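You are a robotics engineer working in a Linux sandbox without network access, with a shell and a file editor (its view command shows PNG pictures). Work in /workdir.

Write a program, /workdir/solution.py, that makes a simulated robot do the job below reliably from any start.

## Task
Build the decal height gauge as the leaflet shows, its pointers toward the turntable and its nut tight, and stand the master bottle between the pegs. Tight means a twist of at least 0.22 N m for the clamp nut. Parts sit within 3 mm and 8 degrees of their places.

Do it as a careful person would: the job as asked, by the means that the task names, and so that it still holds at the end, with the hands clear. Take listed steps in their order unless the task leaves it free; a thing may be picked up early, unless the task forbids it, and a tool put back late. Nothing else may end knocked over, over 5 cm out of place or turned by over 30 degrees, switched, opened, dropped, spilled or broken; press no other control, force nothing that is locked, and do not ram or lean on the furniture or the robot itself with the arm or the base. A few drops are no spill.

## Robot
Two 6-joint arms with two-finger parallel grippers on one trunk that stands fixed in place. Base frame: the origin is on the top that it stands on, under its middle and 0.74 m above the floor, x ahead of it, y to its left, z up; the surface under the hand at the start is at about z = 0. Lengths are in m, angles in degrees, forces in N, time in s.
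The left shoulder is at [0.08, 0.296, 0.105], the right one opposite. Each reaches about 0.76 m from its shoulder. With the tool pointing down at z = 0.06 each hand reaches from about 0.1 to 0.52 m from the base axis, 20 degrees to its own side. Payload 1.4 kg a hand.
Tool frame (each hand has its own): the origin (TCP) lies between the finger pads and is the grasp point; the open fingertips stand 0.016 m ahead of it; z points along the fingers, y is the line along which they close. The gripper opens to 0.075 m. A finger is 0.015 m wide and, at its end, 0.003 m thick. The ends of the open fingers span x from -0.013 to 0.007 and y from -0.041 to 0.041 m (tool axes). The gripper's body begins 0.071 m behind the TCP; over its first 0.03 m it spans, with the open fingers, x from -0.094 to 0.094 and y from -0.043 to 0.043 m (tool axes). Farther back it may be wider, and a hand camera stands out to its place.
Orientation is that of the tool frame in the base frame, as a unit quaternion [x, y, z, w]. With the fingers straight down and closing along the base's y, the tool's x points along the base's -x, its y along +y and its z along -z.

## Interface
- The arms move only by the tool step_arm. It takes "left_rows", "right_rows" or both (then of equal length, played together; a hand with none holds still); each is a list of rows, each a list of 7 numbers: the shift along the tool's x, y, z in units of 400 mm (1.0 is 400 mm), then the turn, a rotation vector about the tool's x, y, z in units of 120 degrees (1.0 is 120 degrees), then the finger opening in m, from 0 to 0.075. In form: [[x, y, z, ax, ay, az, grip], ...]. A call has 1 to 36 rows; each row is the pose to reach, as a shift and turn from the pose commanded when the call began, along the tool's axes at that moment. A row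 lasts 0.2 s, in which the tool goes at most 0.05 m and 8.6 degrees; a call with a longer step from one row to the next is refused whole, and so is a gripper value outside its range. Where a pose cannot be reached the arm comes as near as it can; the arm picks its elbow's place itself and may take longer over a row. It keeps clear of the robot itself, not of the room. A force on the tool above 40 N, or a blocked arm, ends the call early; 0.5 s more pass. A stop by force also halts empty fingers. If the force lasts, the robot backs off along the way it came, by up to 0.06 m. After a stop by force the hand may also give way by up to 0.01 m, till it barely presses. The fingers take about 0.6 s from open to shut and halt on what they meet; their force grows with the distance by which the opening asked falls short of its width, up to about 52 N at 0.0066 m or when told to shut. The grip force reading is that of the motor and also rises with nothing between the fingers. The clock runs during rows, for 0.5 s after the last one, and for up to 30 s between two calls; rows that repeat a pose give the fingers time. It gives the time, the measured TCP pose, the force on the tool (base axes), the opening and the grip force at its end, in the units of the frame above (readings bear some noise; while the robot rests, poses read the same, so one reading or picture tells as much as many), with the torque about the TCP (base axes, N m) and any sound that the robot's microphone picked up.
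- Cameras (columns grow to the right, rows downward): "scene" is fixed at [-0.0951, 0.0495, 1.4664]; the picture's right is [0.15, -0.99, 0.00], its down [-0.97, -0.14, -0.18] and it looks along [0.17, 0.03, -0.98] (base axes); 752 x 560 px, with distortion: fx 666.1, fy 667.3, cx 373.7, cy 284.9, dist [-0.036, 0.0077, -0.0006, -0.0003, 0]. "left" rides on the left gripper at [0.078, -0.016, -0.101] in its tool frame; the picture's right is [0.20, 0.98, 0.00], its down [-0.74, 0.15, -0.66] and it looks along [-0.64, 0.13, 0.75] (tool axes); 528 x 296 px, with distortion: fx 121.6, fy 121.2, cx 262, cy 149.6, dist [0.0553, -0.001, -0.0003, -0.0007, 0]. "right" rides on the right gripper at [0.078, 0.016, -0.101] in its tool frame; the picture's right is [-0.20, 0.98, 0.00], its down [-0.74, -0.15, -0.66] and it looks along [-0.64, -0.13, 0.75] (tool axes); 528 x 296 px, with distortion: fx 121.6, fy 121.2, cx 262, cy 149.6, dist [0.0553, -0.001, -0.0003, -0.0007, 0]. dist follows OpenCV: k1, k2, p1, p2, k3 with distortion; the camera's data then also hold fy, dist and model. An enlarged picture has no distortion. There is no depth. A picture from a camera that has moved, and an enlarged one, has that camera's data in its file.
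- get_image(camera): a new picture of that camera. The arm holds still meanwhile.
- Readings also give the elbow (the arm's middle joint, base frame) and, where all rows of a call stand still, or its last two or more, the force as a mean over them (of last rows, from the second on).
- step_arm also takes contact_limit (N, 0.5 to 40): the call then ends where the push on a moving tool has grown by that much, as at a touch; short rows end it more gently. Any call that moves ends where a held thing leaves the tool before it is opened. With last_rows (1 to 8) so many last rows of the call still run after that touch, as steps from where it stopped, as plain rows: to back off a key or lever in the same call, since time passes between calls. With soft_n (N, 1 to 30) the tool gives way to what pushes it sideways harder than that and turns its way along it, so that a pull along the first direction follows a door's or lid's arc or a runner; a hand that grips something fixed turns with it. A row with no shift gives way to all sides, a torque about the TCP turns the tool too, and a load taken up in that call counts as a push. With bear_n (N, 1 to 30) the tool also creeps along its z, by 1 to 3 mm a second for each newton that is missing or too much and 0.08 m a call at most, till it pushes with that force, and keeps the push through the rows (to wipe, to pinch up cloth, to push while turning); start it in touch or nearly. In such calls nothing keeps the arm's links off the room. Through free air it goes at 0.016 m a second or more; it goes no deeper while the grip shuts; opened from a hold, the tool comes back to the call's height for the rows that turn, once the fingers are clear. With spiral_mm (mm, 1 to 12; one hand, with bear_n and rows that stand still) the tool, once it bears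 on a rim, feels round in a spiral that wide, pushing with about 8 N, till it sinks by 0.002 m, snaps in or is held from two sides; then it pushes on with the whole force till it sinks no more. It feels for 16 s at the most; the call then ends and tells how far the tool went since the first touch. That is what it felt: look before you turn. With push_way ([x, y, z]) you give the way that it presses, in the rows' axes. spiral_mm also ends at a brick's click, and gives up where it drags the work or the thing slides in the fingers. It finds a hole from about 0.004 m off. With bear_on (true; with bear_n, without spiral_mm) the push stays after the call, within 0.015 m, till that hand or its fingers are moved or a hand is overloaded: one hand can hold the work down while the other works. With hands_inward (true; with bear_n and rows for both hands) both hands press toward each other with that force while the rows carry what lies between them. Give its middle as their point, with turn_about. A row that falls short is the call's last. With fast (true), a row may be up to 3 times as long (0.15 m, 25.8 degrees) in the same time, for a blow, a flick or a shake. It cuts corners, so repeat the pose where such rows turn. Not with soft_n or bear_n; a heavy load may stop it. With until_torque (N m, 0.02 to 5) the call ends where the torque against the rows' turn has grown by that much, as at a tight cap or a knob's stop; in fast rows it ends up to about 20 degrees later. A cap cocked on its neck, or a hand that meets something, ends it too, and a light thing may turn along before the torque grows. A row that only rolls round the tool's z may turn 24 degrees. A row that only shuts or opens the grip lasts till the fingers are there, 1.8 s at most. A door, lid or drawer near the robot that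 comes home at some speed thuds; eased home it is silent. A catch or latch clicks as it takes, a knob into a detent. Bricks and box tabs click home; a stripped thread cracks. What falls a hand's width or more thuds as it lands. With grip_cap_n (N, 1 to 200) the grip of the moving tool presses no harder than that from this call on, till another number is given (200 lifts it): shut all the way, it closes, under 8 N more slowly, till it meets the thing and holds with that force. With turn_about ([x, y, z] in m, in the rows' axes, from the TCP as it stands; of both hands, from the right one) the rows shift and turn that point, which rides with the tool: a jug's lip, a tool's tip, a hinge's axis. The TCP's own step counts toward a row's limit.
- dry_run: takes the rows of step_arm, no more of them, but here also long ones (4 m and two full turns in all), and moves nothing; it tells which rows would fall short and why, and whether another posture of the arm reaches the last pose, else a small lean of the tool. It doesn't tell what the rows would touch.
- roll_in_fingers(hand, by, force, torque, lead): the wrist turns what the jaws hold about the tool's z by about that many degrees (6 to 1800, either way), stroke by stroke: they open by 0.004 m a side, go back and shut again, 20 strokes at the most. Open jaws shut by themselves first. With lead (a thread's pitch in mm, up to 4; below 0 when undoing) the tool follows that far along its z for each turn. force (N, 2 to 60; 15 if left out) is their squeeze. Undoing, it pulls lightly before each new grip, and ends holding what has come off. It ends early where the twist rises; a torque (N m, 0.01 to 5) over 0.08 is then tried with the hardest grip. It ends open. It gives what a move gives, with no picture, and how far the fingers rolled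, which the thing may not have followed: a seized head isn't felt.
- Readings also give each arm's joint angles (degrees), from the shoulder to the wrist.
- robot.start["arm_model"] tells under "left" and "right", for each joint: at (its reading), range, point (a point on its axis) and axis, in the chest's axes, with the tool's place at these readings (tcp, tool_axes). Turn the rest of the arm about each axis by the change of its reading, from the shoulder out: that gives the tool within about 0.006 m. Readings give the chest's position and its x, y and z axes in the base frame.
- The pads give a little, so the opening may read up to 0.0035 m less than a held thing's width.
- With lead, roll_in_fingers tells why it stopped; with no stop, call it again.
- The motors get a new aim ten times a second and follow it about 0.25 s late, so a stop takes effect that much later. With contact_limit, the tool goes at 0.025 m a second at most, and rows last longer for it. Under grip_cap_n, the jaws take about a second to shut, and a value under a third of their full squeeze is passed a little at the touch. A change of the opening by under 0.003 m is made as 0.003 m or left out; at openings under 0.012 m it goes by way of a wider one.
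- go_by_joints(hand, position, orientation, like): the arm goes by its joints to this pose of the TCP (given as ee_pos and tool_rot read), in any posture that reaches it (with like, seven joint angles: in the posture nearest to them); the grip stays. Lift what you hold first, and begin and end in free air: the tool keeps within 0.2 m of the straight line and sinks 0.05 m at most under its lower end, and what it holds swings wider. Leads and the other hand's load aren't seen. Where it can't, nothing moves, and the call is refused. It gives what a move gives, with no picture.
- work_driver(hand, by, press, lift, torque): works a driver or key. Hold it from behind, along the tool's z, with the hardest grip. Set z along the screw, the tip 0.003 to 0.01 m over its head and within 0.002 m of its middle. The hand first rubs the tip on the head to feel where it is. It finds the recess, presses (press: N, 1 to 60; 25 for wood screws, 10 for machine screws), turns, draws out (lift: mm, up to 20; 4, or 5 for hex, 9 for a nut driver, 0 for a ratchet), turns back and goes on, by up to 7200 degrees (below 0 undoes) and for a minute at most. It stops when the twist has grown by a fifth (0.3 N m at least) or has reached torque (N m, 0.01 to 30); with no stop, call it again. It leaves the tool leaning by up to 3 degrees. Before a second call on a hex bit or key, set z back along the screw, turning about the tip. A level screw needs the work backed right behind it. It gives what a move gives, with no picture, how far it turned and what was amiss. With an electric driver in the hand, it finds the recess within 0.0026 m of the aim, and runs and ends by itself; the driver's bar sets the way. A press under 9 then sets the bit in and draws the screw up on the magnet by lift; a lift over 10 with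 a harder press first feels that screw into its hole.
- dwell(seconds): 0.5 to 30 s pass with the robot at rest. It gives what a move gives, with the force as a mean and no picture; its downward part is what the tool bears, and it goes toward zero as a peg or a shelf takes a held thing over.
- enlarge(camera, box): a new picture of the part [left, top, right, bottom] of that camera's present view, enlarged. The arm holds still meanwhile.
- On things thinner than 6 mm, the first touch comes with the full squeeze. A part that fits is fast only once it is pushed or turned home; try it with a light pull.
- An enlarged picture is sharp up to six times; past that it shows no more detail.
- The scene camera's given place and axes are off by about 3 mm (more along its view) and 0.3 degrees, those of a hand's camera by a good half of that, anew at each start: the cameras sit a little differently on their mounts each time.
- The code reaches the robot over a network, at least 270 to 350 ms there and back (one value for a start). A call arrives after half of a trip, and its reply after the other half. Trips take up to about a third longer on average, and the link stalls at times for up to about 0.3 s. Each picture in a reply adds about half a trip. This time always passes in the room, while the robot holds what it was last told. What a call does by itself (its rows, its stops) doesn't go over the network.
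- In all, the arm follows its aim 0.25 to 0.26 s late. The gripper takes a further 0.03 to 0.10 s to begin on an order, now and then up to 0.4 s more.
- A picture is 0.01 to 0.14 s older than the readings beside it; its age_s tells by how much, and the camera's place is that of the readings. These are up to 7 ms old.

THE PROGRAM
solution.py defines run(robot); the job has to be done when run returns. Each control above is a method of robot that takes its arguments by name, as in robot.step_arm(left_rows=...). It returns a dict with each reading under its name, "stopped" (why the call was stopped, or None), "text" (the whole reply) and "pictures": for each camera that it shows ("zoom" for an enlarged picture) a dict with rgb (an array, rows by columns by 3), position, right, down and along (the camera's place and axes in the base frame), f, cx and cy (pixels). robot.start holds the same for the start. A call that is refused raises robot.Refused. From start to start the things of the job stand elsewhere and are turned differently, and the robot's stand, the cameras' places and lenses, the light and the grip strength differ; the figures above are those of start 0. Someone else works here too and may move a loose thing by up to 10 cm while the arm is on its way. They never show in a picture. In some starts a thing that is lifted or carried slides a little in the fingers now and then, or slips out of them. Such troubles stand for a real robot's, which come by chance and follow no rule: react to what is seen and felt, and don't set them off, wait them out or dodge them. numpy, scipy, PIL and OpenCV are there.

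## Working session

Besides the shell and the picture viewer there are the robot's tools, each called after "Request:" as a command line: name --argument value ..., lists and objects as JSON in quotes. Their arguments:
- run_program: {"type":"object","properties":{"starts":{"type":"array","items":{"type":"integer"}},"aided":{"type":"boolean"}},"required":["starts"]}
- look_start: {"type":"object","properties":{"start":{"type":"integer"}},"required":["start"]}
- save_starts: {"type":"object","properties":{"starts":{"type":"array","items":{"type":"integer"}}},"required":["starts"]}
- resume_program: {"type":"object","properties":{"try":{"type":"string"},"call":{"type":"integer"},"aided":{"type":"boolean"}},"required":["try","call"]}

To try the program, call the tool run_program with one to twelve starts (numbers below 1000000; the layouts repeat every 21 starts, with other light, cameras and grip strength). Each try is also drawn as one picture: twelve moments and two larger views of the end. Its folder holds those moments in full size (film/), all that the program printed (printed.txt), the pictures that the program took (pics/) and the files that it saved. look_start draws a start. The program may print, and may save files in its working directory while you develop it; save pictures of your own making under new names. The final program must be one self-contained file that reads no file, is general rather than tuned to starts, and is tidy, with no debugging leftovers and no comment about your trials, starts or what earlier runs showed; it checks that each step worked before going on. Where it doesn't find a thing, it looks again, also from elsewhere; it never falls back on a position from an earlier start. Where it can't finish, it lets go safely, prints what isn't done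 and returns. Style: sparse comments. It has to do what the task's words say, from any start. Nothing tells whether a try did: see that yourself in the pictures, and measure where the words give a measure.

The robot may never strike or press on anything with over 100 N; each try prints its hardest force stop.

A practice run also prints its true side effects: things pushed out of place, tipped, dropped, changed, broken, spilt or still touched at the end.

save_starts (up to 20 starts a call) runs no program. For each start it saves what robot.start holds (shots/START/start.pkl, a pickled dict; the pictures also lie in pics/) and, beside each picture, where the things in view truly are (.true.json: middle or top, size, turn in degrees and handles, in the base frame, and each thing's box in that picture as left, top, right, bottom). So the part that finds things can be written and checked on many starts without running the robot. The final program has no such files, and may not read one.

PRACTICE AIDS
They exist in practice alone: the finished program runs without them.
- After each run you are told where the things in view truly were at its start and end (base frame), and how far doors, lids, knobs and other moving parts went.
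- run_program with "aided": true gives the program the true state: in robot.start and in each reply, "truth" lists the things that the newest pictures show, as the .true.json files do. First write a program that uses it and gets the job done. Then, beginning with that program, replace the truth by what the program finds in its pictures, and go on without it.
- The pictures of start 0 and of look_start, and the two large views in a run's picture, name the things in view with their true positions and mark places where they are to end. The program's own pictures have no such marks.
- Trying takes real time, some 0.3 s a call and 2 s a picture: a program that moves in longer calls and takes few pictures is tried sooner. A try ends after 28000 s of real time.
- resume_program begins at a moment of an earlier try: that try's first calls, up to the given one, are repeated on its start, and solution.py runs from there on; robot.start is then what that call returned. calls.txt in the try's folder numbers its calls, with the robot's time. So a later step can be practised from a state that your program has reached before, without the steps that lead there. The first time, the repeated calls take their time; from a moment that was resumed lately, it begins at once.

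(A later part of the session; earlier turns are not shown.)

```bash
cd /workdir; cat src/a_kin.py src/b_shapes.py
```

```text
"""Builds the decal height gauge and stands the master bottle on its turntable."""
import math
from collections import namedtuple

import cv2
import numpy as np
from scipy.spatial.transform import Rotation

EX, EY, EZ = np.eye(3)
DEG = math.pi / 180
MM = 0.001


class Trouble(Exception):
    """A step did not work."""


# Geometry. Most of it takes single values and stacks of them alike.

def turns(axis, angle):
    c, s = np.cos(angle), np.sin(angle)
    R = np.zeros(np.shape(angle) + (3, 3))
    i, j = (axis + 1) % 3, (axis + 2) % 3
    R[..., axis, axis] = 1
    R[..., i, i] = R[..., j, j] = c
    R[..., j, i], R[..., i, j] = s, -s
    return R


def pose(R=np.eye(3), p=(0, 0, 0)):
    T = np.zeros(np.broadcast_shapes(np.shape(R)[:-2], np.shape(p)[:-1]) + (4, 4))
    T[..., :3, :3], T[..., :3, 3], T[..., 3, 3] = R, p, 1
    return T


def shift(x=0.0, y=0.0, z=0.0):
    return pose(p=np.stack(np.broadcast_arrays(x, y, z), -1))


def spin(angle, axis=2):
    return pose(turns(axis, angle))


def inv(T):
    R = np.swapaxes(T[..., :3, :3], -1, -2)
    return pose(R, -(R @ T[..., :3, 3:])[..., 0])


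def apply(T, P):
    return np.asarray(P) @ np.swapaxes(T[..., :3, :3], -1, -2) + (T[:3, 3] if T.ndim == 2 else T[..., None, :3, 3])


def rot(v):
    return cv2.Rodrigues(np.array(v, float))[0]


def rotvec(R):
    v = np.array([R[2, 1] - R[1, 2], R[0, 2] - R[2, 0], R[1, 0] - R[0, 1]]) / 2
    s = norm(v)
    return v * math.atan2(s, (R[0, 0] + R[1, 1] + R[2, 2] - 1) / 2) / s if s > 1e-12 else v


def from_quaternion(q):
    v = np.array(q[:3], float)
    return rot(v * 2 * math.atan2(norm(v), q[3]) / max(norm(v), 1e-12))


def twist(x):
    return pose(rot(x[3:]), x[:3])


def screw(T):
    """Carries a small motion (shift, turn) out of the frame T into the frame that T is given in."""
    A = np.zeros((6, 6))
    A[:3, :3] = A[3:, 3:] = T[:3, :3]
    A[:3, 3:] = np.cross(T[:3, 3], T[:3, :3].T).T
    return A


def norm(v):
    return np.sqrt(np.square(v).sum(-1))


def wrap(a, period=2 * math.pi):
    return (a + period / 2) % period - period / 2


def yaw_of(T):
    return math.atan2(T[1, 0], T[0, 0])


def spread(shift_mm, turn_deg):
    return np.concatenate([np.broadcast_to(shift_mm, 3) * MM, np.broadcast_to(turn_deg, 3) * DEG])


# The arms' kinematics.

SIDE = {'left': 1.0, 'right': -1.0}
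UPPER, FORE, FORE_UP, WRIST, HAND, HAND_OFF = 0.264, 0.245, 0.06, 0.074, 0.1663, 0.044
JOINT_AXES = (2, 1, 1, 1, 2, 0)
JOINT_PLACES = ((0, 0, 0), (0.02, 0, 0), (0, 0, UPPER), (FORE, 0, FORE_UP), (WRIST, 0, 0), (0, 0, 0))
TOOL = pose(turns(1, math.pi / 2), (HAND, 0, -HAND_OFF))


def links(q):
    """The frames of five links and the tool, seen from the arm's root."""
    frames = [spin(q[..., 0])]
    for j in range(1, 6):
        frames.append(frames[-1] @ pose(turns(JOINT_AXES[j], q[..., j]), JOINT_PLACES[j]))
    frames[5] = frames[5] @ TOOL
    return np.stack(frames, -3)


def joint_lines(frames):
    return frames[[0, 1, 2, 3, 4, 4], :3, 3], frames[[0, 1, 2, 3, 4, 4], :3, JOINT_AXES]


def jacobian(frames, point):
    P, A = joint_lines(frames)
    return np.vstack([np.cross(A, point - P).T, A.T])


def solve_joints(T):
    """Joint angles for a tool pose seen from the root, whatever their limits; NaN where it is out of reach."""
    wrist = T @ inv(TOOL)
    w = wrist[..., :3, 3]
    swing, out = np.arctan2(w[..., 1], w[..., 0]), norm(w[..., :2])
    M = turns(2, -swing) @ wrist[..., :3, :3]
    pitch = wrap(np.arctan2(-M[..., 2, 0], M[..., 0, 0]) - math.pi / 2) + math.pi / 2
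    r, z = out - 0.02 - WRIST * np.cos(pitch), w[..., 2] + WRIST * np.sin(pitch)
    d, fore = np.hypot(r, z), math.hypot(FORE, FORE_UP)
    with np.errstate(invalid='ignore'):
        upper = np.arctan2(r, z) - np.arccos((UPPER ** 2 + d * d - fore ** 2) / (2 * UPPER * d))
    lower = math.atan2(FORE_UP, FORE) - np.arctan2(z - UPPER * np.cos(upper), r - UPPER * np.sin(upper))
    return np.stack([swing, upper, lower - upper, pitch - lower, np.arcsin(np.clip(M[..., 1, 0], -1, 1)),
                     np.arctan2(-M[..., 1, 2], M[..., 1, 1])], -1)


def aimed(heading, tilt):
    """The tool's turn with fingers down, closing across the heading, their tips leaning that way by the tilt."""
    return spin(heading) @ spin(math.pi - tilt, 1)
from a_kin import *
# ---
# Shapes, in mm. A part's origin is on its axis, at its foot.

def lathe(profile, n=32):
    """Faces swept by a (radius, height) outline that runs outward, upward, then inward; n = 4 gives a square."""
    angles = (np.arange(n + 1) + 0.5) * 2 * math.pi / n
    ring = np.stack([np.cos(angles), np.sin(angles)], 1) * (math.sqrt(2) if n == 4 else 1)
    faces = []
    for (r0, z0), (r1, z1) in zip(profile, profile[1:]):
        for u, v in zip(ring, ring[1:]):
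            quad = [(*(v * r0), z0), (*(v * r1), z1), (*(u * r1), z1), (*(u * r0), z0)]
            faces.append(np.array(quad[:3] if r0 == 0 else quad[:2] + quad[3:] if r1 == 0 else quad))
    return faces


def tube(outer, inner, z0, z1, cut_out, cut_in, n=32):
    profile = [(inner + cut_in, z0), (outer - cut_out, z0), (outer, z0 + cut_out), (outer, z1 - cut_out),
               (outer - cut_out, z1), (inner + cut_in, z1), (inner, z1 - cut_in), (inner, z0 + cut_in),
               (inner + cut_in, z0)]
    return lathe([p for p, q in zip(profile, [None] + profile) if p != q], n)


def loft(rings):
    rings = [np.array(ring, float) for ring in rings]
    walls = [np.array([a[i - 1], a[i], b[i], b[i - 1]]) for a, b in zip(rings, rings[1:]) for i in range(len(a))]
    return walls + [rings[-1], rings[0][::-1]]


def prism(outline, z0, z1):
    return loft([[(x, y, z) for x, y in outline] for z in (z0, z1)])


def block(x0, x1, y0, y1, z0, z1):
    return prism([(x0, y0), (x1, y0), (x1, y1), (x0, y1)], z0, z1)


def moved(faces, T):
    return [apply(T, f) for f in faces]


class Shape:
    """Faces that hide what lies behind them, edges that may show in a picture, and points spread over the skin."""

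    def __init__(self, *bodies, marks=()):
        triangles, edges = [], []
        for k, faces in enumerate(bodies + tuple(marks)):
            shared = {}
            for f in faces:
                normal = np.cross(f, np.roll(f, -1, 0)).sum(0)
                if k < len(bodies):
                    triangles += [f[[0, i, i + 1]] for i in range(1, len(f) - 1)]
                corners = [tuple(p) for p in np.round(f, 3) + 0.0]
                for a, b in zip(corners, corners[1:] + corners[:1]):
                    shared.setdefault((min(a, b), max(a, b)), []).append(normal / norm(normal))
            edges += [[a, b, *n] for (a, b), n in shared.items() if len(n) == 2 and n[0] @ n[1] < 0.9999]
        edges = np.array(edges)
        self.triangles = V = np.array(triangles) * MM
        self.a, self.b, self.n0, self.n1 = edges[:, 0] * MM, edges[:, 1] * MM, edges[:, 2], edges[:, 3]
        self.bend = np.arccos(np.clip((self.n0 * self.n1).sum(1), -1, 1))
        self.low, self.high = V.min((0, 1)), V.max((0, 1))
        self.middle = (self.low + self.high) / 2
        self.radius = norm(V - self.middle).max()
        area = np.cross(V[:, 1] - V[:, 0], V[:, 2] - V[:, 0])
        dice = np.random.default_rng(0)
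        k = np.searchsorted(np.cumsum(norm(area)), (np.arange(240) + 0.5) / 240 * norm(area).sum())
        self.skin = (V[k] * dice.dirichlet([2, 2, 2], len(k))[..., None]).sum(1)
        self.skin_normals = area[k] / norm(area[k])[:, None]


def box(x0, x1, y0, y1, z0, z1):
    return (x0 + x1) / 2, (y0 + y1) / 2, (z0 + z1) / 2, (x1 - x0) / 2, (y1 - y0) / 2, (z1 - z0) / 2, 0


def drum(r, z0, z1, x=0):
    return x, 0, (z0 + z1) / 2, r, r, (z1 - z0) / 2, 1


class Kind:
    """A sort of thing: its look, a spot that shows well, rough solids, symmetry (0 folds: round), rests and grips."""

    def __init__(self, shape, colour, spot, solids, folds=0, two_sided=False, rests=(), width=0, grips=(), floor=0):
        self.shape, self.colour, self.folds, self.two_sided = shape, colour, folds, two_sided
        self.spot, self.spot_size = np.array(spot[:3]) * MM, spot[3] * MM
        self.solids = np.array(solids, float) * ([MM] * 6 + [1])
        self.height = shape.high[2]
        self.rests = [np.eye(4)] + [shift(z=z * MM) @ spin(tip * DEG, axis) @ shift(z=-at * MM)
                                    for axis, tip, at, z in rests]
        self.width, self.floor = width * MM, floor * MM
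        self.grips = [(x * MM, z * MM, heading * DEG) for x, z, heading in grips]


def ring(colour, outer, inner, height, cut_out=0.5, cut_in=1.0):
    return Kind(Shape(tube(outer, inner, 0, height, cut_out, cut_in)), colour, (0, 0, 0.6 * height, 1.2 * outer),
                [drum(outer, 0, height)], 0, True, [(1, 90, height / 2, outer)], 2 * outer,
                [(0, min(height - 6, 0.65 * height), 0)])


SPINDLE, SOCKET, PEG_CIRCLE = 40, -68, 43
SPACERS = {'yellow': 16, 'green': 28, 'orange': 46, 'purple': 20}
QUARTERS = spin(np.arange(4) * math.pi / 2)


def make_kinds():
    screw_head = lathe([(0, 0), (4.2, 0), (4.2, 0.3), (0, 0.31)], 16)
    plate = Shape(block(-110, 110, -70, 70, 0, 10),
                  moved(lathe([(0, 0), (6, 0), (6, 30), (4, 32), (0, 32)], 24), shift(SPINDLE)),
                  moved(tube(18, 8.4, -2, 31, 0, 1.5, 4), shift(SOCKET)),
                  marks=[moved(screw_head, shift(x, y, 10)) for x in (-98, 98) for y in (-58, 58)])
    hole = moved(lathe([(5.8, 14), (4.9, 14.01), (4.3, 13.4), (4.3, 12)], 16), shift(PEG_CIRCLE))
    cross = Shape(tube(23, 10.4, 0, 14, 0, 1), *[moved(block(15, 55, -11, 11, 0, 14), T) for T in QUARTERS],
                  marks=[moved(hole, T) for T in QUARTERS])
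    peg = Shape(lathe([(0, 0), (3, 0), (4, 1), (4, 11), (7, 11), (7, 22.6), (4.5, 27), (0, 27)], 24))
    column = Shape(lathe([(0, 0), (6.8, 0), (8, 1.2), (8, 20)], 4), lathe([(0, 19), (15, 19), (15, 24), (0, 24)]),
                   lathe([(6, 23), (6, 177), (4, 181), (0, 181)], 4),
                   lathe([(4, 180), (4, 204.8), (2.8, 206), (0, 206)], 24))
    pointer = Shape(tube(15, 6.35, 0, 12, 0, 1.5, 4), prism([(14, -8.2), (54, -3), (64, 0), (54, 3), (14, 8.2)], 3, 9))
    nut = Shape(lathe([(4, 0), (12, 0), (12, 8), (17.6, 8), (17.6, 21), (4, 21), (4, 0)]))
    bottle = Shape(lathe([(0, 0), (31.5, 0), (33.3, 3), (35.6, 40), (39.7, 120), (40.6, 148), (39.3, 160), (35.3, 168),
                          (31, 171.7), (26, 174.3), (16.6, 178.3), (16.6, 207.5), (0, 207.5)], 40))
    lean = spin(-60.7 * DEG, 0)
    leaflet = Shape(moved(block(-210, 210, -308, 0, -2, 0), lean), marks=[moved(block(-191, -83, -85, -13, 0, 0.1), lean)])
    leaflet.skin = apply(lean, [(x, y, 0) for x in (-186, -175, -165, -92) for y in range(-78, -15, 6)]) * MM
    leaflet.skin_normals = np.tile(lean[:3, 2], (len(leaflet.skin), 1))
    kinds = {
        'plate': Kind(plate, 'blue', (0, 0, 10, 80), [box(-110, 110, -70, 70, 0, 10), drum(6, 0, 32, SPINDLE),
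                                      box(SOCKET - 18, SOCKET + 18, -18, 18, 0, 31)], 1),
        'leaflet': Kind(leaflet, 'blue', (-137, -24, 43, 55), [box(-210, 210, -200, -z * 151 / 269, z, z + 15) for z in range(0, 270, 15)], 1),
        'rack': Kind(Shape(block(-95, 95, -20, 20, 0, 14)), 'wood', (0, 0, 14, 50), [box(-95, 95, -20, 20, 0, 14)], 2),
        'holder': Kind(Shape(block(-40, 40, -25, 25, 0, 5), tube(20, 8.4, -2, 26, 0, 1.5, 4)), 'wood',
                       (0, 0, 12, 32), [box(-40, 40, -25, 25, 0, 6), box(-20, 20, -20, 20, 0, 26)], 2),
        'bottle': Kind(bottle, 'red', (0, 0, 130, 55), [drum(36, 0, 45), drum(40.6, 45, 168), drum(33, 168, 176), drum(16.6, 176, 208)],
                       rests=[(1, 87.1, 100, 38.6)], width=33, grips=[(0, 190, 0)], floor=179),
        'bush': ring('bronze', 10, 6.4, 22, 0.8, 0.8),
        'bearing': ring('steel', 22, 10.4, 11),
        'cross': Kind(cross, 'black', (0, 0, 12, 40), [drum(23, 0, 14), box(-55, 55, -11, 11, 0, 14), box(-11, 11, -55, 55, 0, 14)], 4,
                      width=22, grips=[(39, 7, 0), (-39, 7, 0)]),
        'peg': Kind(peg, 'white', (0, 0, 20, 9), [drum(4, 0, 11), drum(7, 11, 27)], rests=[(1, 90, 13.5, 7), (1, 180, 0, 27)],
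                    width=14, grips=[(0, 18, 0)], floor=11),
        'column': Kind(column, 'steel', (0, 0, 24, 16), [box(-8, 8, -8, 8, 0, 19), drum(15, 19, 24), box(-6, 6, -6, 6, 24, 181),
                                         drum(4, 181, 206)], 4, rests=[(1, 93.3, 103, 10.3)], width=12,
                       grips=[(0, 163, 0), (0, 140, 0), (0, 110, 0)]),
        'washer': ring('steel', 15, 4.6, 9),
        'nut': Kind(nut, 'black', (0, 0, 16, 20), [drum(12, 0, 8), drum(18, 8, 21)], rests=[(1, 180, 0, 21), (1, 90, 10, 17.6)],
                    width=36, grips=[(0, 15, 0)], floor=6)}
    for colour, height in SPACERS.items():
        kinds[colour + ' spacer'] = ring(colour, 13, 9.05, height)
        kinds[colour + ' pointer'] = Kind(pointer, colour, (10, 0, 9, 22), [box(-15, 15, -15, 15, 0, 12), box(15, 40, -8, 8, 3, 9),
                                                            box(40, 64, -5, 5, 3, 9)], 1, True, [(0, 90, 6, 15)],
                                          30, [(0, 6, 0), (0, 6, 180)])
    return kinds


KINDS = make_kinds()

# Cuts through a finger, in the tool's frame: z, from x, to x, inner y, outer y.
FINGER = np.array([(-61, -88, 8, 2, 24), (-42, -62, 8, 2, 21), (-22, -38, 7.5, 0.7, 12), (0, -15, 7, 0, 6),
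                   (16, -3, 6.5, 0, 3)])
FINGER_RINGS = np.array([[(x0, y0, z), (x1, y0, z), (x1, y1, z), (x0, y1, z)] for z, x0, x1, y0, y1 in FINGER])
FINGERS = {side: Shape(loft(FINGER_RINGS[:, ::side] * [1, side, 1])) for side in (1, -1)}
PALM = Shape(block(-95, 8, -43, 43, -85, -59))


def clearance(points, T, solids):
    """How far each point lies from the nearest of the solids that stand at T; below zero within them."""
    d = np.abs(apply(inv(T), points)[..., None, :] - solids[:, :3])
    d[..., :2] = np.where(solids[:, 6:] > 0, norm(d[..., :2])[..., None] * [1, 0], d[..., :2])
    d -= solids[:, 3:6]
    return (norm(np.maximum(d, 0)) + np.minimum(d.max(-1), 0)).min(-1)
```

```bash
cd /workdir; cat src/c_vision.py src/d_model.py
```

```text
from b_shapes import *
# ---
# Pictures, and fitting shapes to what they show. Here a shape's pose T is given in the camera's frame.

def sample(image, uv):
    uv = np.asarray(uv, np.float32)
    values = cv2.remap(image, uv.reshape(len(uv), -1, 2), None, cv2.INTER_LINEAR, borderMode=cv2.BORDER_REPLICATE)
    return values.reshape(uv.shape[:-1] + image.shape[2:])


def hidden(X, shape, T):
    """Which of the points lie behind the shape."""
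    out = np.zeros(len(X), bool)
    middle, depth = apply(T, shape.middle), norm(X)
    along = X @ middle / depth
    near = np.flatnonzero((middle @ middle - along ** 2 < shape.radius ** 2) & (along - shape.radius < depth))
    if len(near):
        V = apply(T, shape.triangles)
        sides = np.cross(V, np.roll(V, -1, 1))
        normal = sides.sum(1)
        offset = (normal * V[:, 0]).sum(1)
        front = offset < 0
        P = X[near] * (1 - 0.6 * MM / depth[near, None])
        hit = P @ normal[front].T < offset[front]
        for k in range(3):
            hit &= P @ sides[front, k].T <= 0
        out[near] = hit.any(1)
    return out


class Screens:
    """All that may stand between the camera and a shape: other shapes and balls."""

    def __init__(self, shapes, centres, radii):
        self.shapes, self.centres, self.radii = shapes, centres, radii
        self.middles = np.array([apply(T, shape.middle) for shape, T in shapes]).reshape(-1, 3)
        self.sizes = np.array([shape.radius for shape, T in shapes])

    @staticmethod
    def crossed(X, centres, radii):
        depth = norm(X)[:, None]
        along = np.clip(X @ centres.T / depth, 0, depth)
        return np.square(centres).sum(1) - 2 * along * (X @ centres.T / depth) + along ** 2 < radii ** 2

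    def hide(self, X):
        out = self.crossed(X, self.centres, self.radii).any(1)
        for k in np.flatnonzero(self.crossed(X, self.middles, self.sizes).any(0)):
            out[~out] = hidden(X[~out], *self.shapes[k])
        return out


# Hue (degrees, or None for a grey), least and most saturation, least and most shade; all against the bench top.
COLOURS = {'blue': (133, 0.2, 0.6, -1, 0.3), 'wood': (305, 0.22, 0.45, -0.6, 0.2), 'red': (358, 0.35, 2, -1.4, 0.2),
           'bronze': (299, 0.26, 0.7, -1.2, -0.25), 'yellow': (283, 0.4, 2, -0.9, 0.4), 'orange': (322, 0.42, 2, -1.1, 0.3),
           'green': (216, 0.38, 2, -1.2, 0.1), 'purple': (63, 0.28, 2, -1.1, 0.3),
           'white': (None, 0, 0.085, -0.45, 1), 'steel': (None, 0, 0.075, -0.6, 0.6), 'black': (None, 0, 0.09, -2, -0.5)}


def within(value, low, high, soft):
    return np.clip(np.minimum(value - low, high - value) / soft + 1, 0, 1)


def likeness(logs, colour):
    """How much like the colour each pixel is, from the logarithms of its red, green and blue over the bench top's."""
    red, blue = (logs[..., k] - logs[..., 1] - 0.09 for k in (0, 2))
    hue, *limits = COLOURS[colour]
    like = within(np.hypot(red, blue), *limits[:2], 0.1 if hue else 0.03) * within(logs.mean(-1), *limits[2:], 0.15)
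    if hue:
        like *= within(wrap(np.arctan2(blue, red) / DEG - hue, 360), -9, 9, 8)
    return like.astype(np.float32)


class View:
    """A picture without distortion."""

    def __init__(self, camera, rgb, f, centre):
        self.camera, self.rgb, self.f, self.centre = camera, rgb, float(f), np.array(centre, float)
        self.size = np.array(rgb.shape[1::-1])
        self.cache = {}

    def pixels(self, X):
        return X[..., :2] / np.maximum(X[..., 2:], MM) * self.f + self.centre

    def rays(self, uv):
        return np.concatenate([(uv - self.centre) / self.f, np.ones(uv.shape[:-1] + (1,))], -1)

    def shows(self, X):
        uv = self.pixels(X)
        return ((uv > 2) & (uv < self.size - 3)).all(-1) & (X[..., 2] > 0.01)

    def part(self, X, radius, most=1000):
        """The part that shows all within the radius of a point, made smaller if over so many pixels wide."""
        uv = self.pixels(X + radius * np.vstack([np.eye(3), -np.eye(3)]))
        low = np.clip(uv.min(0) - 8, 0, self.size - 16).astype(int)
        high = np.clip(uv.max(0) + 8, low + 16, self.size).astype(int)
        k = math.ceil((high - low).max() / most)
        rgb = self.rgb[low[1]:high[1], low[0]:high[0]]
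        if k > 1:
            rgb = cv2.resize(rgb, None, fx=1 / k, fy=1 / k, interpolation=cv2.INTER_AREA)
        return View(self.camera, rgb, self.f / k, (self.centre - low + 0.5) / k - 0.5)

    def logs(self, blur):
        return np.log(cv2.GaussianBlur(self.rgb.astype(np.float32), (0, 0), blur) + 30)

    def logs_at(self, X):
        if 'smooth' not in self.cache:
            self.cache['smooth'] = cv2.GaussianBlur(self.rgb, (0, 0), 1.0)
        return np.log(sample(self.cache['smooth'], self.pixels(X)).astype(np.float32) + 30)

    def likeness(self, colour):
        if colour not in self.cache:
            self.cache[colour] = likeness(self.logs(1.0) - self.camera.bench, colour)
        return self.cache[colour]

    def slopes(self, blur):
        if blur not in self.cache:
            image = self.logs(blur)
            self.cache[blur] = [cv2.Sobel(image, cv2.CV_32F, *d, scale=blur / 8) for d in ((1, 0), (0, 1))]
        return self.cache[blur]

    def edge_maps(self):
        """For each of twelve directions, how clearly an edge runs across it at each pixel."""
        if 'edges' not in self.cache:
            gx, gy = self.slopes(1.5)
            xx, xy, yy = (cv2.transform(a * b, np.ones((1, 3))) for a, b in ((gx, gx), (gx, gy), (gy, gy)))
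            self.cache['edges'] = []
            for a in np.arange(12) * math.pi / 12:
                c, s = math.cos(a), math.sin(a)
                across = np.maximum(c * c * xx + 2 * c * s * xy + s * s * yy, 0)
                g = np.maximum(np.sqrt(across) - 1.5 * np.sqrt(np.maximum(xx + yy - across, 0)), 0)
                self.cache['edges'].append(g / (g + 0.05))
        return self.cache['edges']

    def edge_offsets(self, uv, normal, reach):
        """For each point the offset along its normal to the likeliest edge, and how clear that edge is."""
        blur = 0.8 if reach < 3.5 else 1.5
        step = max(0.5, blur / 2)
        t = np.arange(-int(reach / step) - 2, int(reach / step) + 3) * step
        gx, gy = (sample(g, uv[:, None] + t[:, None] * normal[:, None]) for g in self.slopes(blur))
        nx, ny = normal.T[:, :, None, None]
        g = np.maximum(norm(gx * nx + gy * ny) - norm(gx * ny - gy * nx), 0)
        before, mid, after = g[:, :-2], g[:, 1:-1], g[:, 2:]
        clear = mid ** 2 / (mid ** 2 + 0.03 ** 2) * ((mid >= before) & (mid > after))
        best = (clear * np.exp(-0.5 * (t[1:-1] / (0.6 * reach)) ** 2)).argmax(1)
        k = np.arange(len(uv)), best
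        bend = np.minimum(before[k] - 2 * mid[k] + after[k], -1e-9)
        return t[1:-1][best] + step * np.clip(0.5 * (before[k] - after[k]) / bend, -1, 1), clear[k]

    def shift_scores(self, uv, normal, weight, reach):
        """The mean edge strength under the points for every shift of them by up to so many pixels."""
        bins = np.round(np.arctan2(normal[:, 1], normal[:, 0]) / (math.pi / 12)).astype(int) % 12
        return shifted_mean([self.edge_maps()[k] for k in bins], uv, weight, reach)


def stitch(views):
    """Joins views of one camera from one place."""
    f = max(view.f for view in views)
    corners = np.array([[-view.centre, view.size - 1 - view.centre] / np.array(view.f / f) for view in views])
    low = corners[:, 0].min(0)
    rgb = np.zeros((*(corners[:, 1].max(0) - low).astype(int)[::-1], 3), np.uint8)
    for view, (corner, _) in zip(views, corners):
        cv2.warpAffine(view.rgb, np.c_[np.eye(2) * f / view.f, corner - low], rgb.shape[1::-1], rgb, cv2.INTER_LINEAR,
                       cv2.BORDER_TRANSPARENT)
    return View(views[0].camera, rgb, f, -low)


def shifted_mean(maps, uv, weight, reach):
    total = np.zeros((2 * reach + 1, 2 * reach + 1), np.float32)
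    for image, (u, v), w in zip(maps, np.round(uv).astype(int).tolist(), weight.tolist()):
        u0, v0 = max(u - reach, 0), max(v - reach, 0)
        patch = image[v0:max(v + reach + 1, 0), u0:max(u + reach + 1, 0)]
        du, dv = u0 - u + reach, v0 - v + reach
        total[dv:dv + patch.shape[0], du:du + patch.shape[1]] += w * patch
    return total / weight.sum()


def facing(shape, T):
    """The points of a shape's skin that face the camera."""
    X = apply(T, shape.skin)
    X = X[(shape.skin_normals @ T[:3, :3].T * X).sum(1) < -0.25 * norm(X)]
    return X[~hidden(X, shape, T)]


class Outline:
    """Points along those edges of a shape that a view should show."""

    def __init__(self, view, shape, T, screens=None):
        self.view = view
        eye = inv(T)[:3, 3]
        f0, f1 = ((eye - shape.a) * shape.n0).sum(1) > 0, ((eye - shape.a) * shape.n1).sum(1) > 0
        A, B = apply(T, shape.a), apply(T, shape.b)
        rim = f0 != f1
        keep = np.flatnonzero((rim | (f0 & (shape.bend > 0.5))) & (np.maximum(A[:, 2], B[:, 2]) > 0.01))
        ends = np.cumsum(np.minimum(norm(view.pixels(A[keep]) - view.pixels(B[keep])), 1500))
        s = np.arange(1.25, ends[-1] if len(keep) else 0, 2.5)
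        i = np.searchsorted(ends, s)
        e = keep[i]
        way = shape.b[e] - shape.a[e]
        P = shape.b[e] - way * ((ends[i] - s) / np.diff(ends, prepend=0)[i])[:, None]
        X = apply(T, P)
        ok = np.flatnonzero(view.shows(X))
        framed = len(ok) / max(len(X), 1)
        ok = ok[::len(ok) // 500 + 1]
        ok = ok[~hidden(X[ok], shape, T)]
        count = len(ok)
        if screens:
            ok = ok[~screens.hide(X[ok])]
        self.share = framed * len(ok) / max(count, 1)
        self.P, self.way = P[ok], way[ok] / norm(way[ok])[:, None]
        self.weight = np.where(rim[e], 1.0, np.where(shape.bend[e] > 1.2, 0.6, 0.3))[ok]

    def project(self, T):
        """The points' pixels, their normals, and how the pixels move with a small motion of the shape."""
        X = apply(T, self.P)
        uv = self.view.pixels(X)
        G = (T[:2, :3] - (X[:, :2] / X[:, 2:])[..., None] * T[2, :3]) * (self.view.f / X[:, 2, None, None])
        t = (G @ self.way[..., None])[..., 0]
        normal = np.stack([t[:, 1], -t[:, 0]], 1) / (norm(t)[:, None] + 1e-12)
        return uv, normal, np.concatenate([G, np.cross(self.P[:, None], G)], 2)


Fit = namedtuple('Fit', 'motion information pull score share')
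FEW = 16


def rough_fit(outline, T, C):
    """The small motion that lays the outline best on the picture's edges, by trying shifts of it."""
    view = outline.view
    uv, normal, F = outline.project(T)
    mean = F.mean(0)
    warp = (normal[:, None] @ (F - mean))[:, 0]
    values, vectors = np.linalg.eig(C @ warp.T @ warp / len(warp))
    size, way = math.sqrt(max(values.real.max(), 0)), vectors[:, values.real.argmax()].real
    way = way * size / (math.sqrt(np.square(warp @ way).mean()) + 1e-12)
    rest = C - np.outer(way, way)
    shifts = mean @ rest @ mean.T + np.eye(2)
    reach = int(min(3 * math.sqrt(shifts.diagonal().max()) + 1, 90))
    grid = np.stack(np.meshgrid(*[np.arange(-reach, reach + 1)] * 2), -1)
    unlikely = (grid @ np.linalg.inv(shifts) * grid).sum(-1)
    tries, few = [], slice(None, None, len(uv) // 150 + 1)
    count = min(int(size / 1.2), 6)
    for amount in np.arange(-count, count + 1) * 2.5 / (count + 0.5):
        uv, normal, F = outline.project(T @ twist(way * amount))
        scores = view.shift_scores(uv[few], normal[few], outline.weight[few], reach) - 0.008 * (unlikely + amount ** 2)
        tries.append((scores.max(), amount, tuple(grid.reshape(-1, 2)[scores.argmax()])))
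    score, amount, best = max(tries)
    return way * amount + rest @ mean.T @ np.linalg.solve(shifts - 0.9 * np.eye(2), best)


def fit(view, shape, T, C, screens):
    """Fits a shape whose pose is known up to a small motion of covariance C; None where too little of it shows."""
    outline = Outline(view, shape, T, screens)
    if len(outline.P) < FEW:
        return None
    uv, normal, F = outline.project(T)
    doubt = math.sqrt((F @ C * F).sum(2).mean())
    motion = rough_fit(outline, T, C) if doubt > 1.5 else np.zeros(6)
    slack = max(1.2, 0.35 * MM * view.f / norm(apply(T, shape.middle)))
    for k, reach in enumerate((7, 5, 3.4, 2.6, 2.2, 2.2) if doubt > 1.5 else (3.4, 2.6, 2.2)):
        if doubt > 1.5 and k in (0, 3):
            outline = Outline(view, shape, T @ twist(motion), screens)
            if len(outline.P) < FEW:
                return None
        uv, normal, F = outline.project(T @ twist(motion))
        J = (normal[:, None] @ F)[:, 0]
        offset, clear = view.edge_offsets(uv, normal, max(reach, 1.3 * slack))
        weight = clear * outline.weight * min(1.0, 80 / len(J)) / (0.35 * reach) ** 2
        start = motion
        for scale in (0.5, 0.35, 0.25):
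            miss = offset - J @ (motion - start)
            w = weight / (1 + (miss / (scale * reach)) ** 2) ** 2
            H, pull = J.T @ (J * w[:, None]), J.T @ (w * (offset + J @ start))
            motion = C @ np.linalg.solve(np.eye(6) + H @ C, pull)
    return Fit(motion, H, pull, float(np.average(clear * (np.abs(miss) < slack), weights=outline.weight)), outline.share)


def evidence(found, C):
    """The logarithm of how likely a fit is where the motion has covariance C."""
    M = np.eye(6) + found.information @ C
    return (found.pull @ C @ np.linalg.solve(M, found.pull) - np.linalg.slogdet(M)[1]) / 2


def around(view, shape, T, uv, normal):
    """Pixels just outside a shape's outline."""
    uv = np.concatenate([uv + 3.5 * normal, uv - 3.5 * normal])
    return uv[~hidden(view.rays(uv) * 5, shape, T)]


def slide_fit(view, kind, T, reach):
    """The score of edges and colour together for the best shift of a kind of thing, and that shift in pixels."""
    outline, skin = Outline(view, kind.shape, T), facing(kind.shape, T)
    if len(outline.P) < FEW or not len(skin):
        return 0.0, np.zeros(2)
    uv, normal, weight = (a[::len(outline.P) // 70 + 1] for a in (*outline.project(T)[:2], outline.weight))
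    scores = view.shift_scores(uv, normal, weight, reach)
    for sign, uv in ((0.5, view.pixels(skin[::len(skin) // 24 + 1])), (-0.4, around(view, kind.shape, T, uv, normal))):
        if len(uv):
            scores += sign * shifted_mean([view.likeness(kind.colour)] * len(uv), uv, np.ones(len(uv)), reach)
    return float(scores.max()), np.array(np.unravel_index(scores.argmax(), scores.shape)[::-1]) - reach
from c_vision import *
# ---
# What is believed about the robot and the things. One Kalman filter holds small corrections to all of it.
# Each locate() gives a pose in the base frame and the matrix that turns the corrections into its motion.

class Belief:
    SIZE = 260

    def __init__(self):
        self.x, self.P, self.used = np.zeros(self.SIZE), np.zeros((self.SIZE, self.SIZE)), 0

    def add(self, sigma):
        part = slice(self.used, self.used + len(sigma))
        self.used = part.stop
        self.fade(part, sigma, 0)
        return part

    def fade(self, part, sigma, keep):
        self.x[part] *= keep
        self.P[part] *= keep
        self.P[:, part] *= keep
        self.P[part, part] += (1 - keep ** 2) * np.diag(np.square(sigma))

    def update(self, A, C, found):
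        """Takes in a fit of the motion A x, whose covariance before it, with noise, was C."""
        PA = self.P @ A.T
        gain = PA @ np.linalg.inv(np.eye(6) + found.information @ C)
        self.x += gain @ found.pull
        self.P -= gain @ found.information @ PA.T
        self.P = (self.P + self.P.T) / 2


class Frame:
    """A pose within a parent frame, with a correction about a pivot along the parent's axes."""

    def __init__(self, belief, parent, T, sigma):
        self.belief, self.part = belief, belief.add(sigma)
        self.attach(parent, T, sigma)

    def attach(self, parent, T, sigma, pivot=None):
        self.parent, self.pivot = parent, pose(p=T[:3, 3] if pivot is None else pivot)
        self.rest = inv(self.pivot) @ T
        self.belief.fade(self.part, sigma, 0)

    @property
    def local(self):
        return self.pivot @ twist(self.belief.x[self.part]) @ self.rest

    @property
    def pose(self):
        return self.parent.pose @ self.local if self.parent else self.local

    def locate(self):
        T, S = self.parent.locate() if self.parent else (np.eye(4), np.zeros((6, Belief.SIZE)))
        S[:, self.part] = screw(T @ self.pivot @ pose(p=self.belief.x[self.part][:3]))
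        return T @ self.local, S


class Thing(Frame):
    def __init__(self, belief, name, kind):
        super().__init__(belief, None, np.eye(4), np.zeros(6))
        self.name, self.kind = name, KINDS[kind]
        self.known = self.placed = False
        self.misses, self.play, self.vague = 0, np.zeros(6), 4 * MM * (name == 'leaflet')
        self.refuted = []

    def loosen(self, sigma):
        self.belief.P[self.part, self.part] += np.diag(np.square(sigma))

    @property
    def middle(self):
        return apply(self.pose, self.kind.shape.middle)


class Camera(Frame):
    def __init__(self, belief, name, parent, picture, tool, sigma):
        U, _, V = np.linalg.svd(np.array([picture['right'], picture['down'], picture['along']], float).T)
        super().__init__(belief, parent, inv(tool) @ pose(U @ V, picture['position']), sigma)
        self.name, self.size = name, np.array(picture['rgb'].shape[1::-1])
        self.focal = np.array([picture['f'], picture.get('fy', picture['f'])])
        self.centre, self.lens = np.array([picture['cx'], picture['cy']]), picture.get('dist', (0, 0))
        self.bench = None

    def box(self, point, zoom):
        """The part of the picture, enlarged by zoom, that has the point as near its middle as may be."""
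        X = apply(inv(self.pose), point)
        x = X[:2] / max(X[2], 0.3 * norm(X))
        uv = x * (1 + self.lens[0] * (x @ x) + self.lens[1] * (x @ x) ** 2) * self.focal + self.centre
        half = self.size / zoom / 2
        uv = np.clip(uv, half, self.size - half)
        return [*(uv - half), *(uv + half)]


def row_of_balls(link, a, b, radius, count):
    return [(link, *p, radius) for p in np.linspace(a, b, count)]


def arm_balls(side):
    """Balls that fill the arm, but for its fingers: link, centre and radius."""
    lens = (87, -19 * side, -112)
    balls = [(0, 0, 0, -75, 46), (0, 20, 0, -12, 56), (2, 0, 0, 0, 58), (2, 25, 0, 55, 56), (3, 0, 0, 0, 46),
             (3, 38, 0, 40, 40), (3, 74, 0, 62, 45), (5, -85, 0, -95, 22), (5, *lens, 19)]
    balls += row_of_balls(1, (0, 0, 45), (0, 0, 225), 44, 6) + row_of_balls(2, (70, 0, 60), (210, 0, 60), 42, 5)
    balls += row_of_balls(4, (-12, 0, 0), (66, 0, 0), 33, 4) + row_of_balls(5, (-8, 0, -123), lens, 8, 9)[:-1]
    for y in (-34, -17, 0, 17, 34):
        balls += row_of_balls(5, (-86, y, -71), (-1, y, -71), 14, 6)
    return np.array(balls)


def finger_points():
    corners = FINGER_RINGS[:, [0, 1, 2, 3, 0]]
    points = []
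    for z in (16, 12, 7, 2, -4, -11, -19, -28, -38, -49, -60):
        ring_ = np.array([[np.interp(z, FINGER[:, 0], corners[:, i, k]) for k in range(3)] for i in range(5)])
        for a, b in zip(ring_, ring_[1:]):
            points += list(np.linspace(a, b, int(norm(b - a) / (6 + (16 - z) / 5)) + 1, endpoint=False))
    return np.array(points) * MM


FINGER_POINTS = finger_points()
POST = np.array(row_of_balls(0, (0, 0, 110), (-157, 0, 547), 27, 16) + [(0, -150, 0, 610, 45), (0, -120, 0, 680, 85),
                                                                        (0, 0, 0, 70, 50), (0, 0, 0, 20, 58)])[:, 1:] * MM


class ArmModel:
    """An arm as it truly stands: its readings, corrected for its mounting, joint offsets, play and sag."""
    DRIFT = np.array([0.1, 0.1, 0.12, 0.15, 0.15, 0.2]) * DEG

    def __init__(self, belief, hand, start):
        self.belief, self.hand, self.side = belief, hand, SIDE[hand]
        self.low = np.array([-159 - 12.5 * self.side, -86, -86, -86, -80, -116]) * DEG
        self.high = np.array([159 - 12.5 * self.side, 116, 83, 86.3, 80, 116]) * DEG
        self.origin = shift(0.06, 0.3 * self.side, 0.105)
        self.root = Frame(belief, None, self.origin, spread(4, 1.0))
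        self.zeros = belief.add(np.array([0.3, 1.3, 1.3, 1.5, 1.5, 1.5]) * DEG)
        self.play = belief.add(np.array([0.15, 0.1, 0.1, 0.15, 0.2, 0.3]) * DEG)
        self.sag = belief.add(np.array([0, 0.1, 0.15, 0.4, 0.5, 0]) * DEG)
        self.drift = belief.add(self.DRIFT)
        self.q, self.lean, self.payload, self.cached = self.joints_of(start), np.zeros(6), 0.0, None
        self.gap = start[hand + '_finger_gap']
        self.camera = Camera(belief, hand, self, start['pictures'][hand], self.read_pose(start),
                             spread((2, 2, 4), 0.25))
        self.fingers = Frame(belief, self, np.eye(4), spread((0.5, 0.1, 0.5), 0.1))
        balls = arm_balls(self.side)
        self.ball_links, self.ball_places, self.radii = balls[:, 0].astype(int), balls[:, 1:4] * MM, balls[:, 4] * MM

    def read_pose(self, reply):
        return pose(from_quaternion(reply[self.hand + '_tool_rot']), reply[self.hand + '_ee_pos'])

    def joints_of(self, reply):
        """The joint angles that best agree with all that a reply tells of the arm."""
        r, s = reply[self.hand + '_joint angles'], self.side
        q = np.array([-s * r[0], r[1], r[3] - 90, r[4], s * (r[5] - 90), -s * r[6]]) * DEG
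        frames, T = self.origin @ links(q), self.read_pose(reply)
        J, elbow = jacobian(frames, frames[5, :3, 3]), jacobian(frames, frames[2, :3, 3])[:3] * [1, 1, 0, 0, 0, 0]
        miss = np.concatenate([T[:3, 3] - frames[5, :3, 3], rotvec(T[:3, :3] @ frames[5, :3, :3].T),
                               reply[self.hand + '_elbow'] - frames[2, :3, 3], np.zeros(6)])
        weight = 1 / np.repeat([1e-4, 1e-3, 1.5e-4, 8e-4], [3, 3, 3, 6])
        return q + np.linalg.lstsq(np.vstack([J, elbow, np.eye(6)]) * weight[:, None], miss * weight, rcond=None)[0]

    def kept(self, q):
        return 0.97 * math.exp(-norm(q - self.q) / (25 * DEG))

    def take_reading(self, reply):
        q = self.joints_of(reply)
        if norm(q - self.q) > 0.1 * DEG:
            self.belief.fade(self.drift, self.DRIFT, self.kept(q))
        self.q, self.gap = q, reply[self.hand + '_finger_gap']

    def loads(self, q):
        """The moments of the arm's weight about its joints."""
        frames = links(q)
        centres = frames[2, :3, 3], frames[3, :3, 3], apply(frames[5], (-0.04, 0, -0.11)), frames[5, :3, 3]
        return sum(-weight * jacobian(frames, centre)[2] * (np.arange(6) <= last) for centre, weight, last
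                   in zip(centres, (10, 7, 10, self.payload), (1, 2, 5, 5)))

    def offsets(self, q, lean, kept=1.0):
        x = self.belief.x
        return x[self.zeros] + x[self.play] * lean + x[self.sag] * self.loads(q) + x[self.drift] * kept

    @property
    def frames(self):
        key = self.q.tobytes(), self.lean.tobytes(), self.belief.x.tobytes()
        if self.cached is None or self.cached[0] != key:
            self.cached = key, self.root.pose @ links(self.q + self.offsets(self.q, self.lean)), self.loads(self.q)
        return self.cached[1]

    @property
    def pose(self):
        return self.frames[5]

    def locate(self):
        S, J = self.root.locate()[1], jacobian(self.frames, np.zeros(3))
        S[:, self.zeros] = S[:, self.drift] = J
        S[:, self.play], S[:, self.sag] = J * self.lean, J * self.cached[2]
        return self.pose, S

    def balls(self, frames):
        T = frames[..., self.ball_links, :3, :]
        return (T[..., :3] @ self.ball_places[..., None])[..., 0] + T[..., 3]

    def finger_poses(self):
        return [(FINGERS[side], self.fingers.pose @ shift(y=side * self.gap / 2)) for side in (1, -1)]
```

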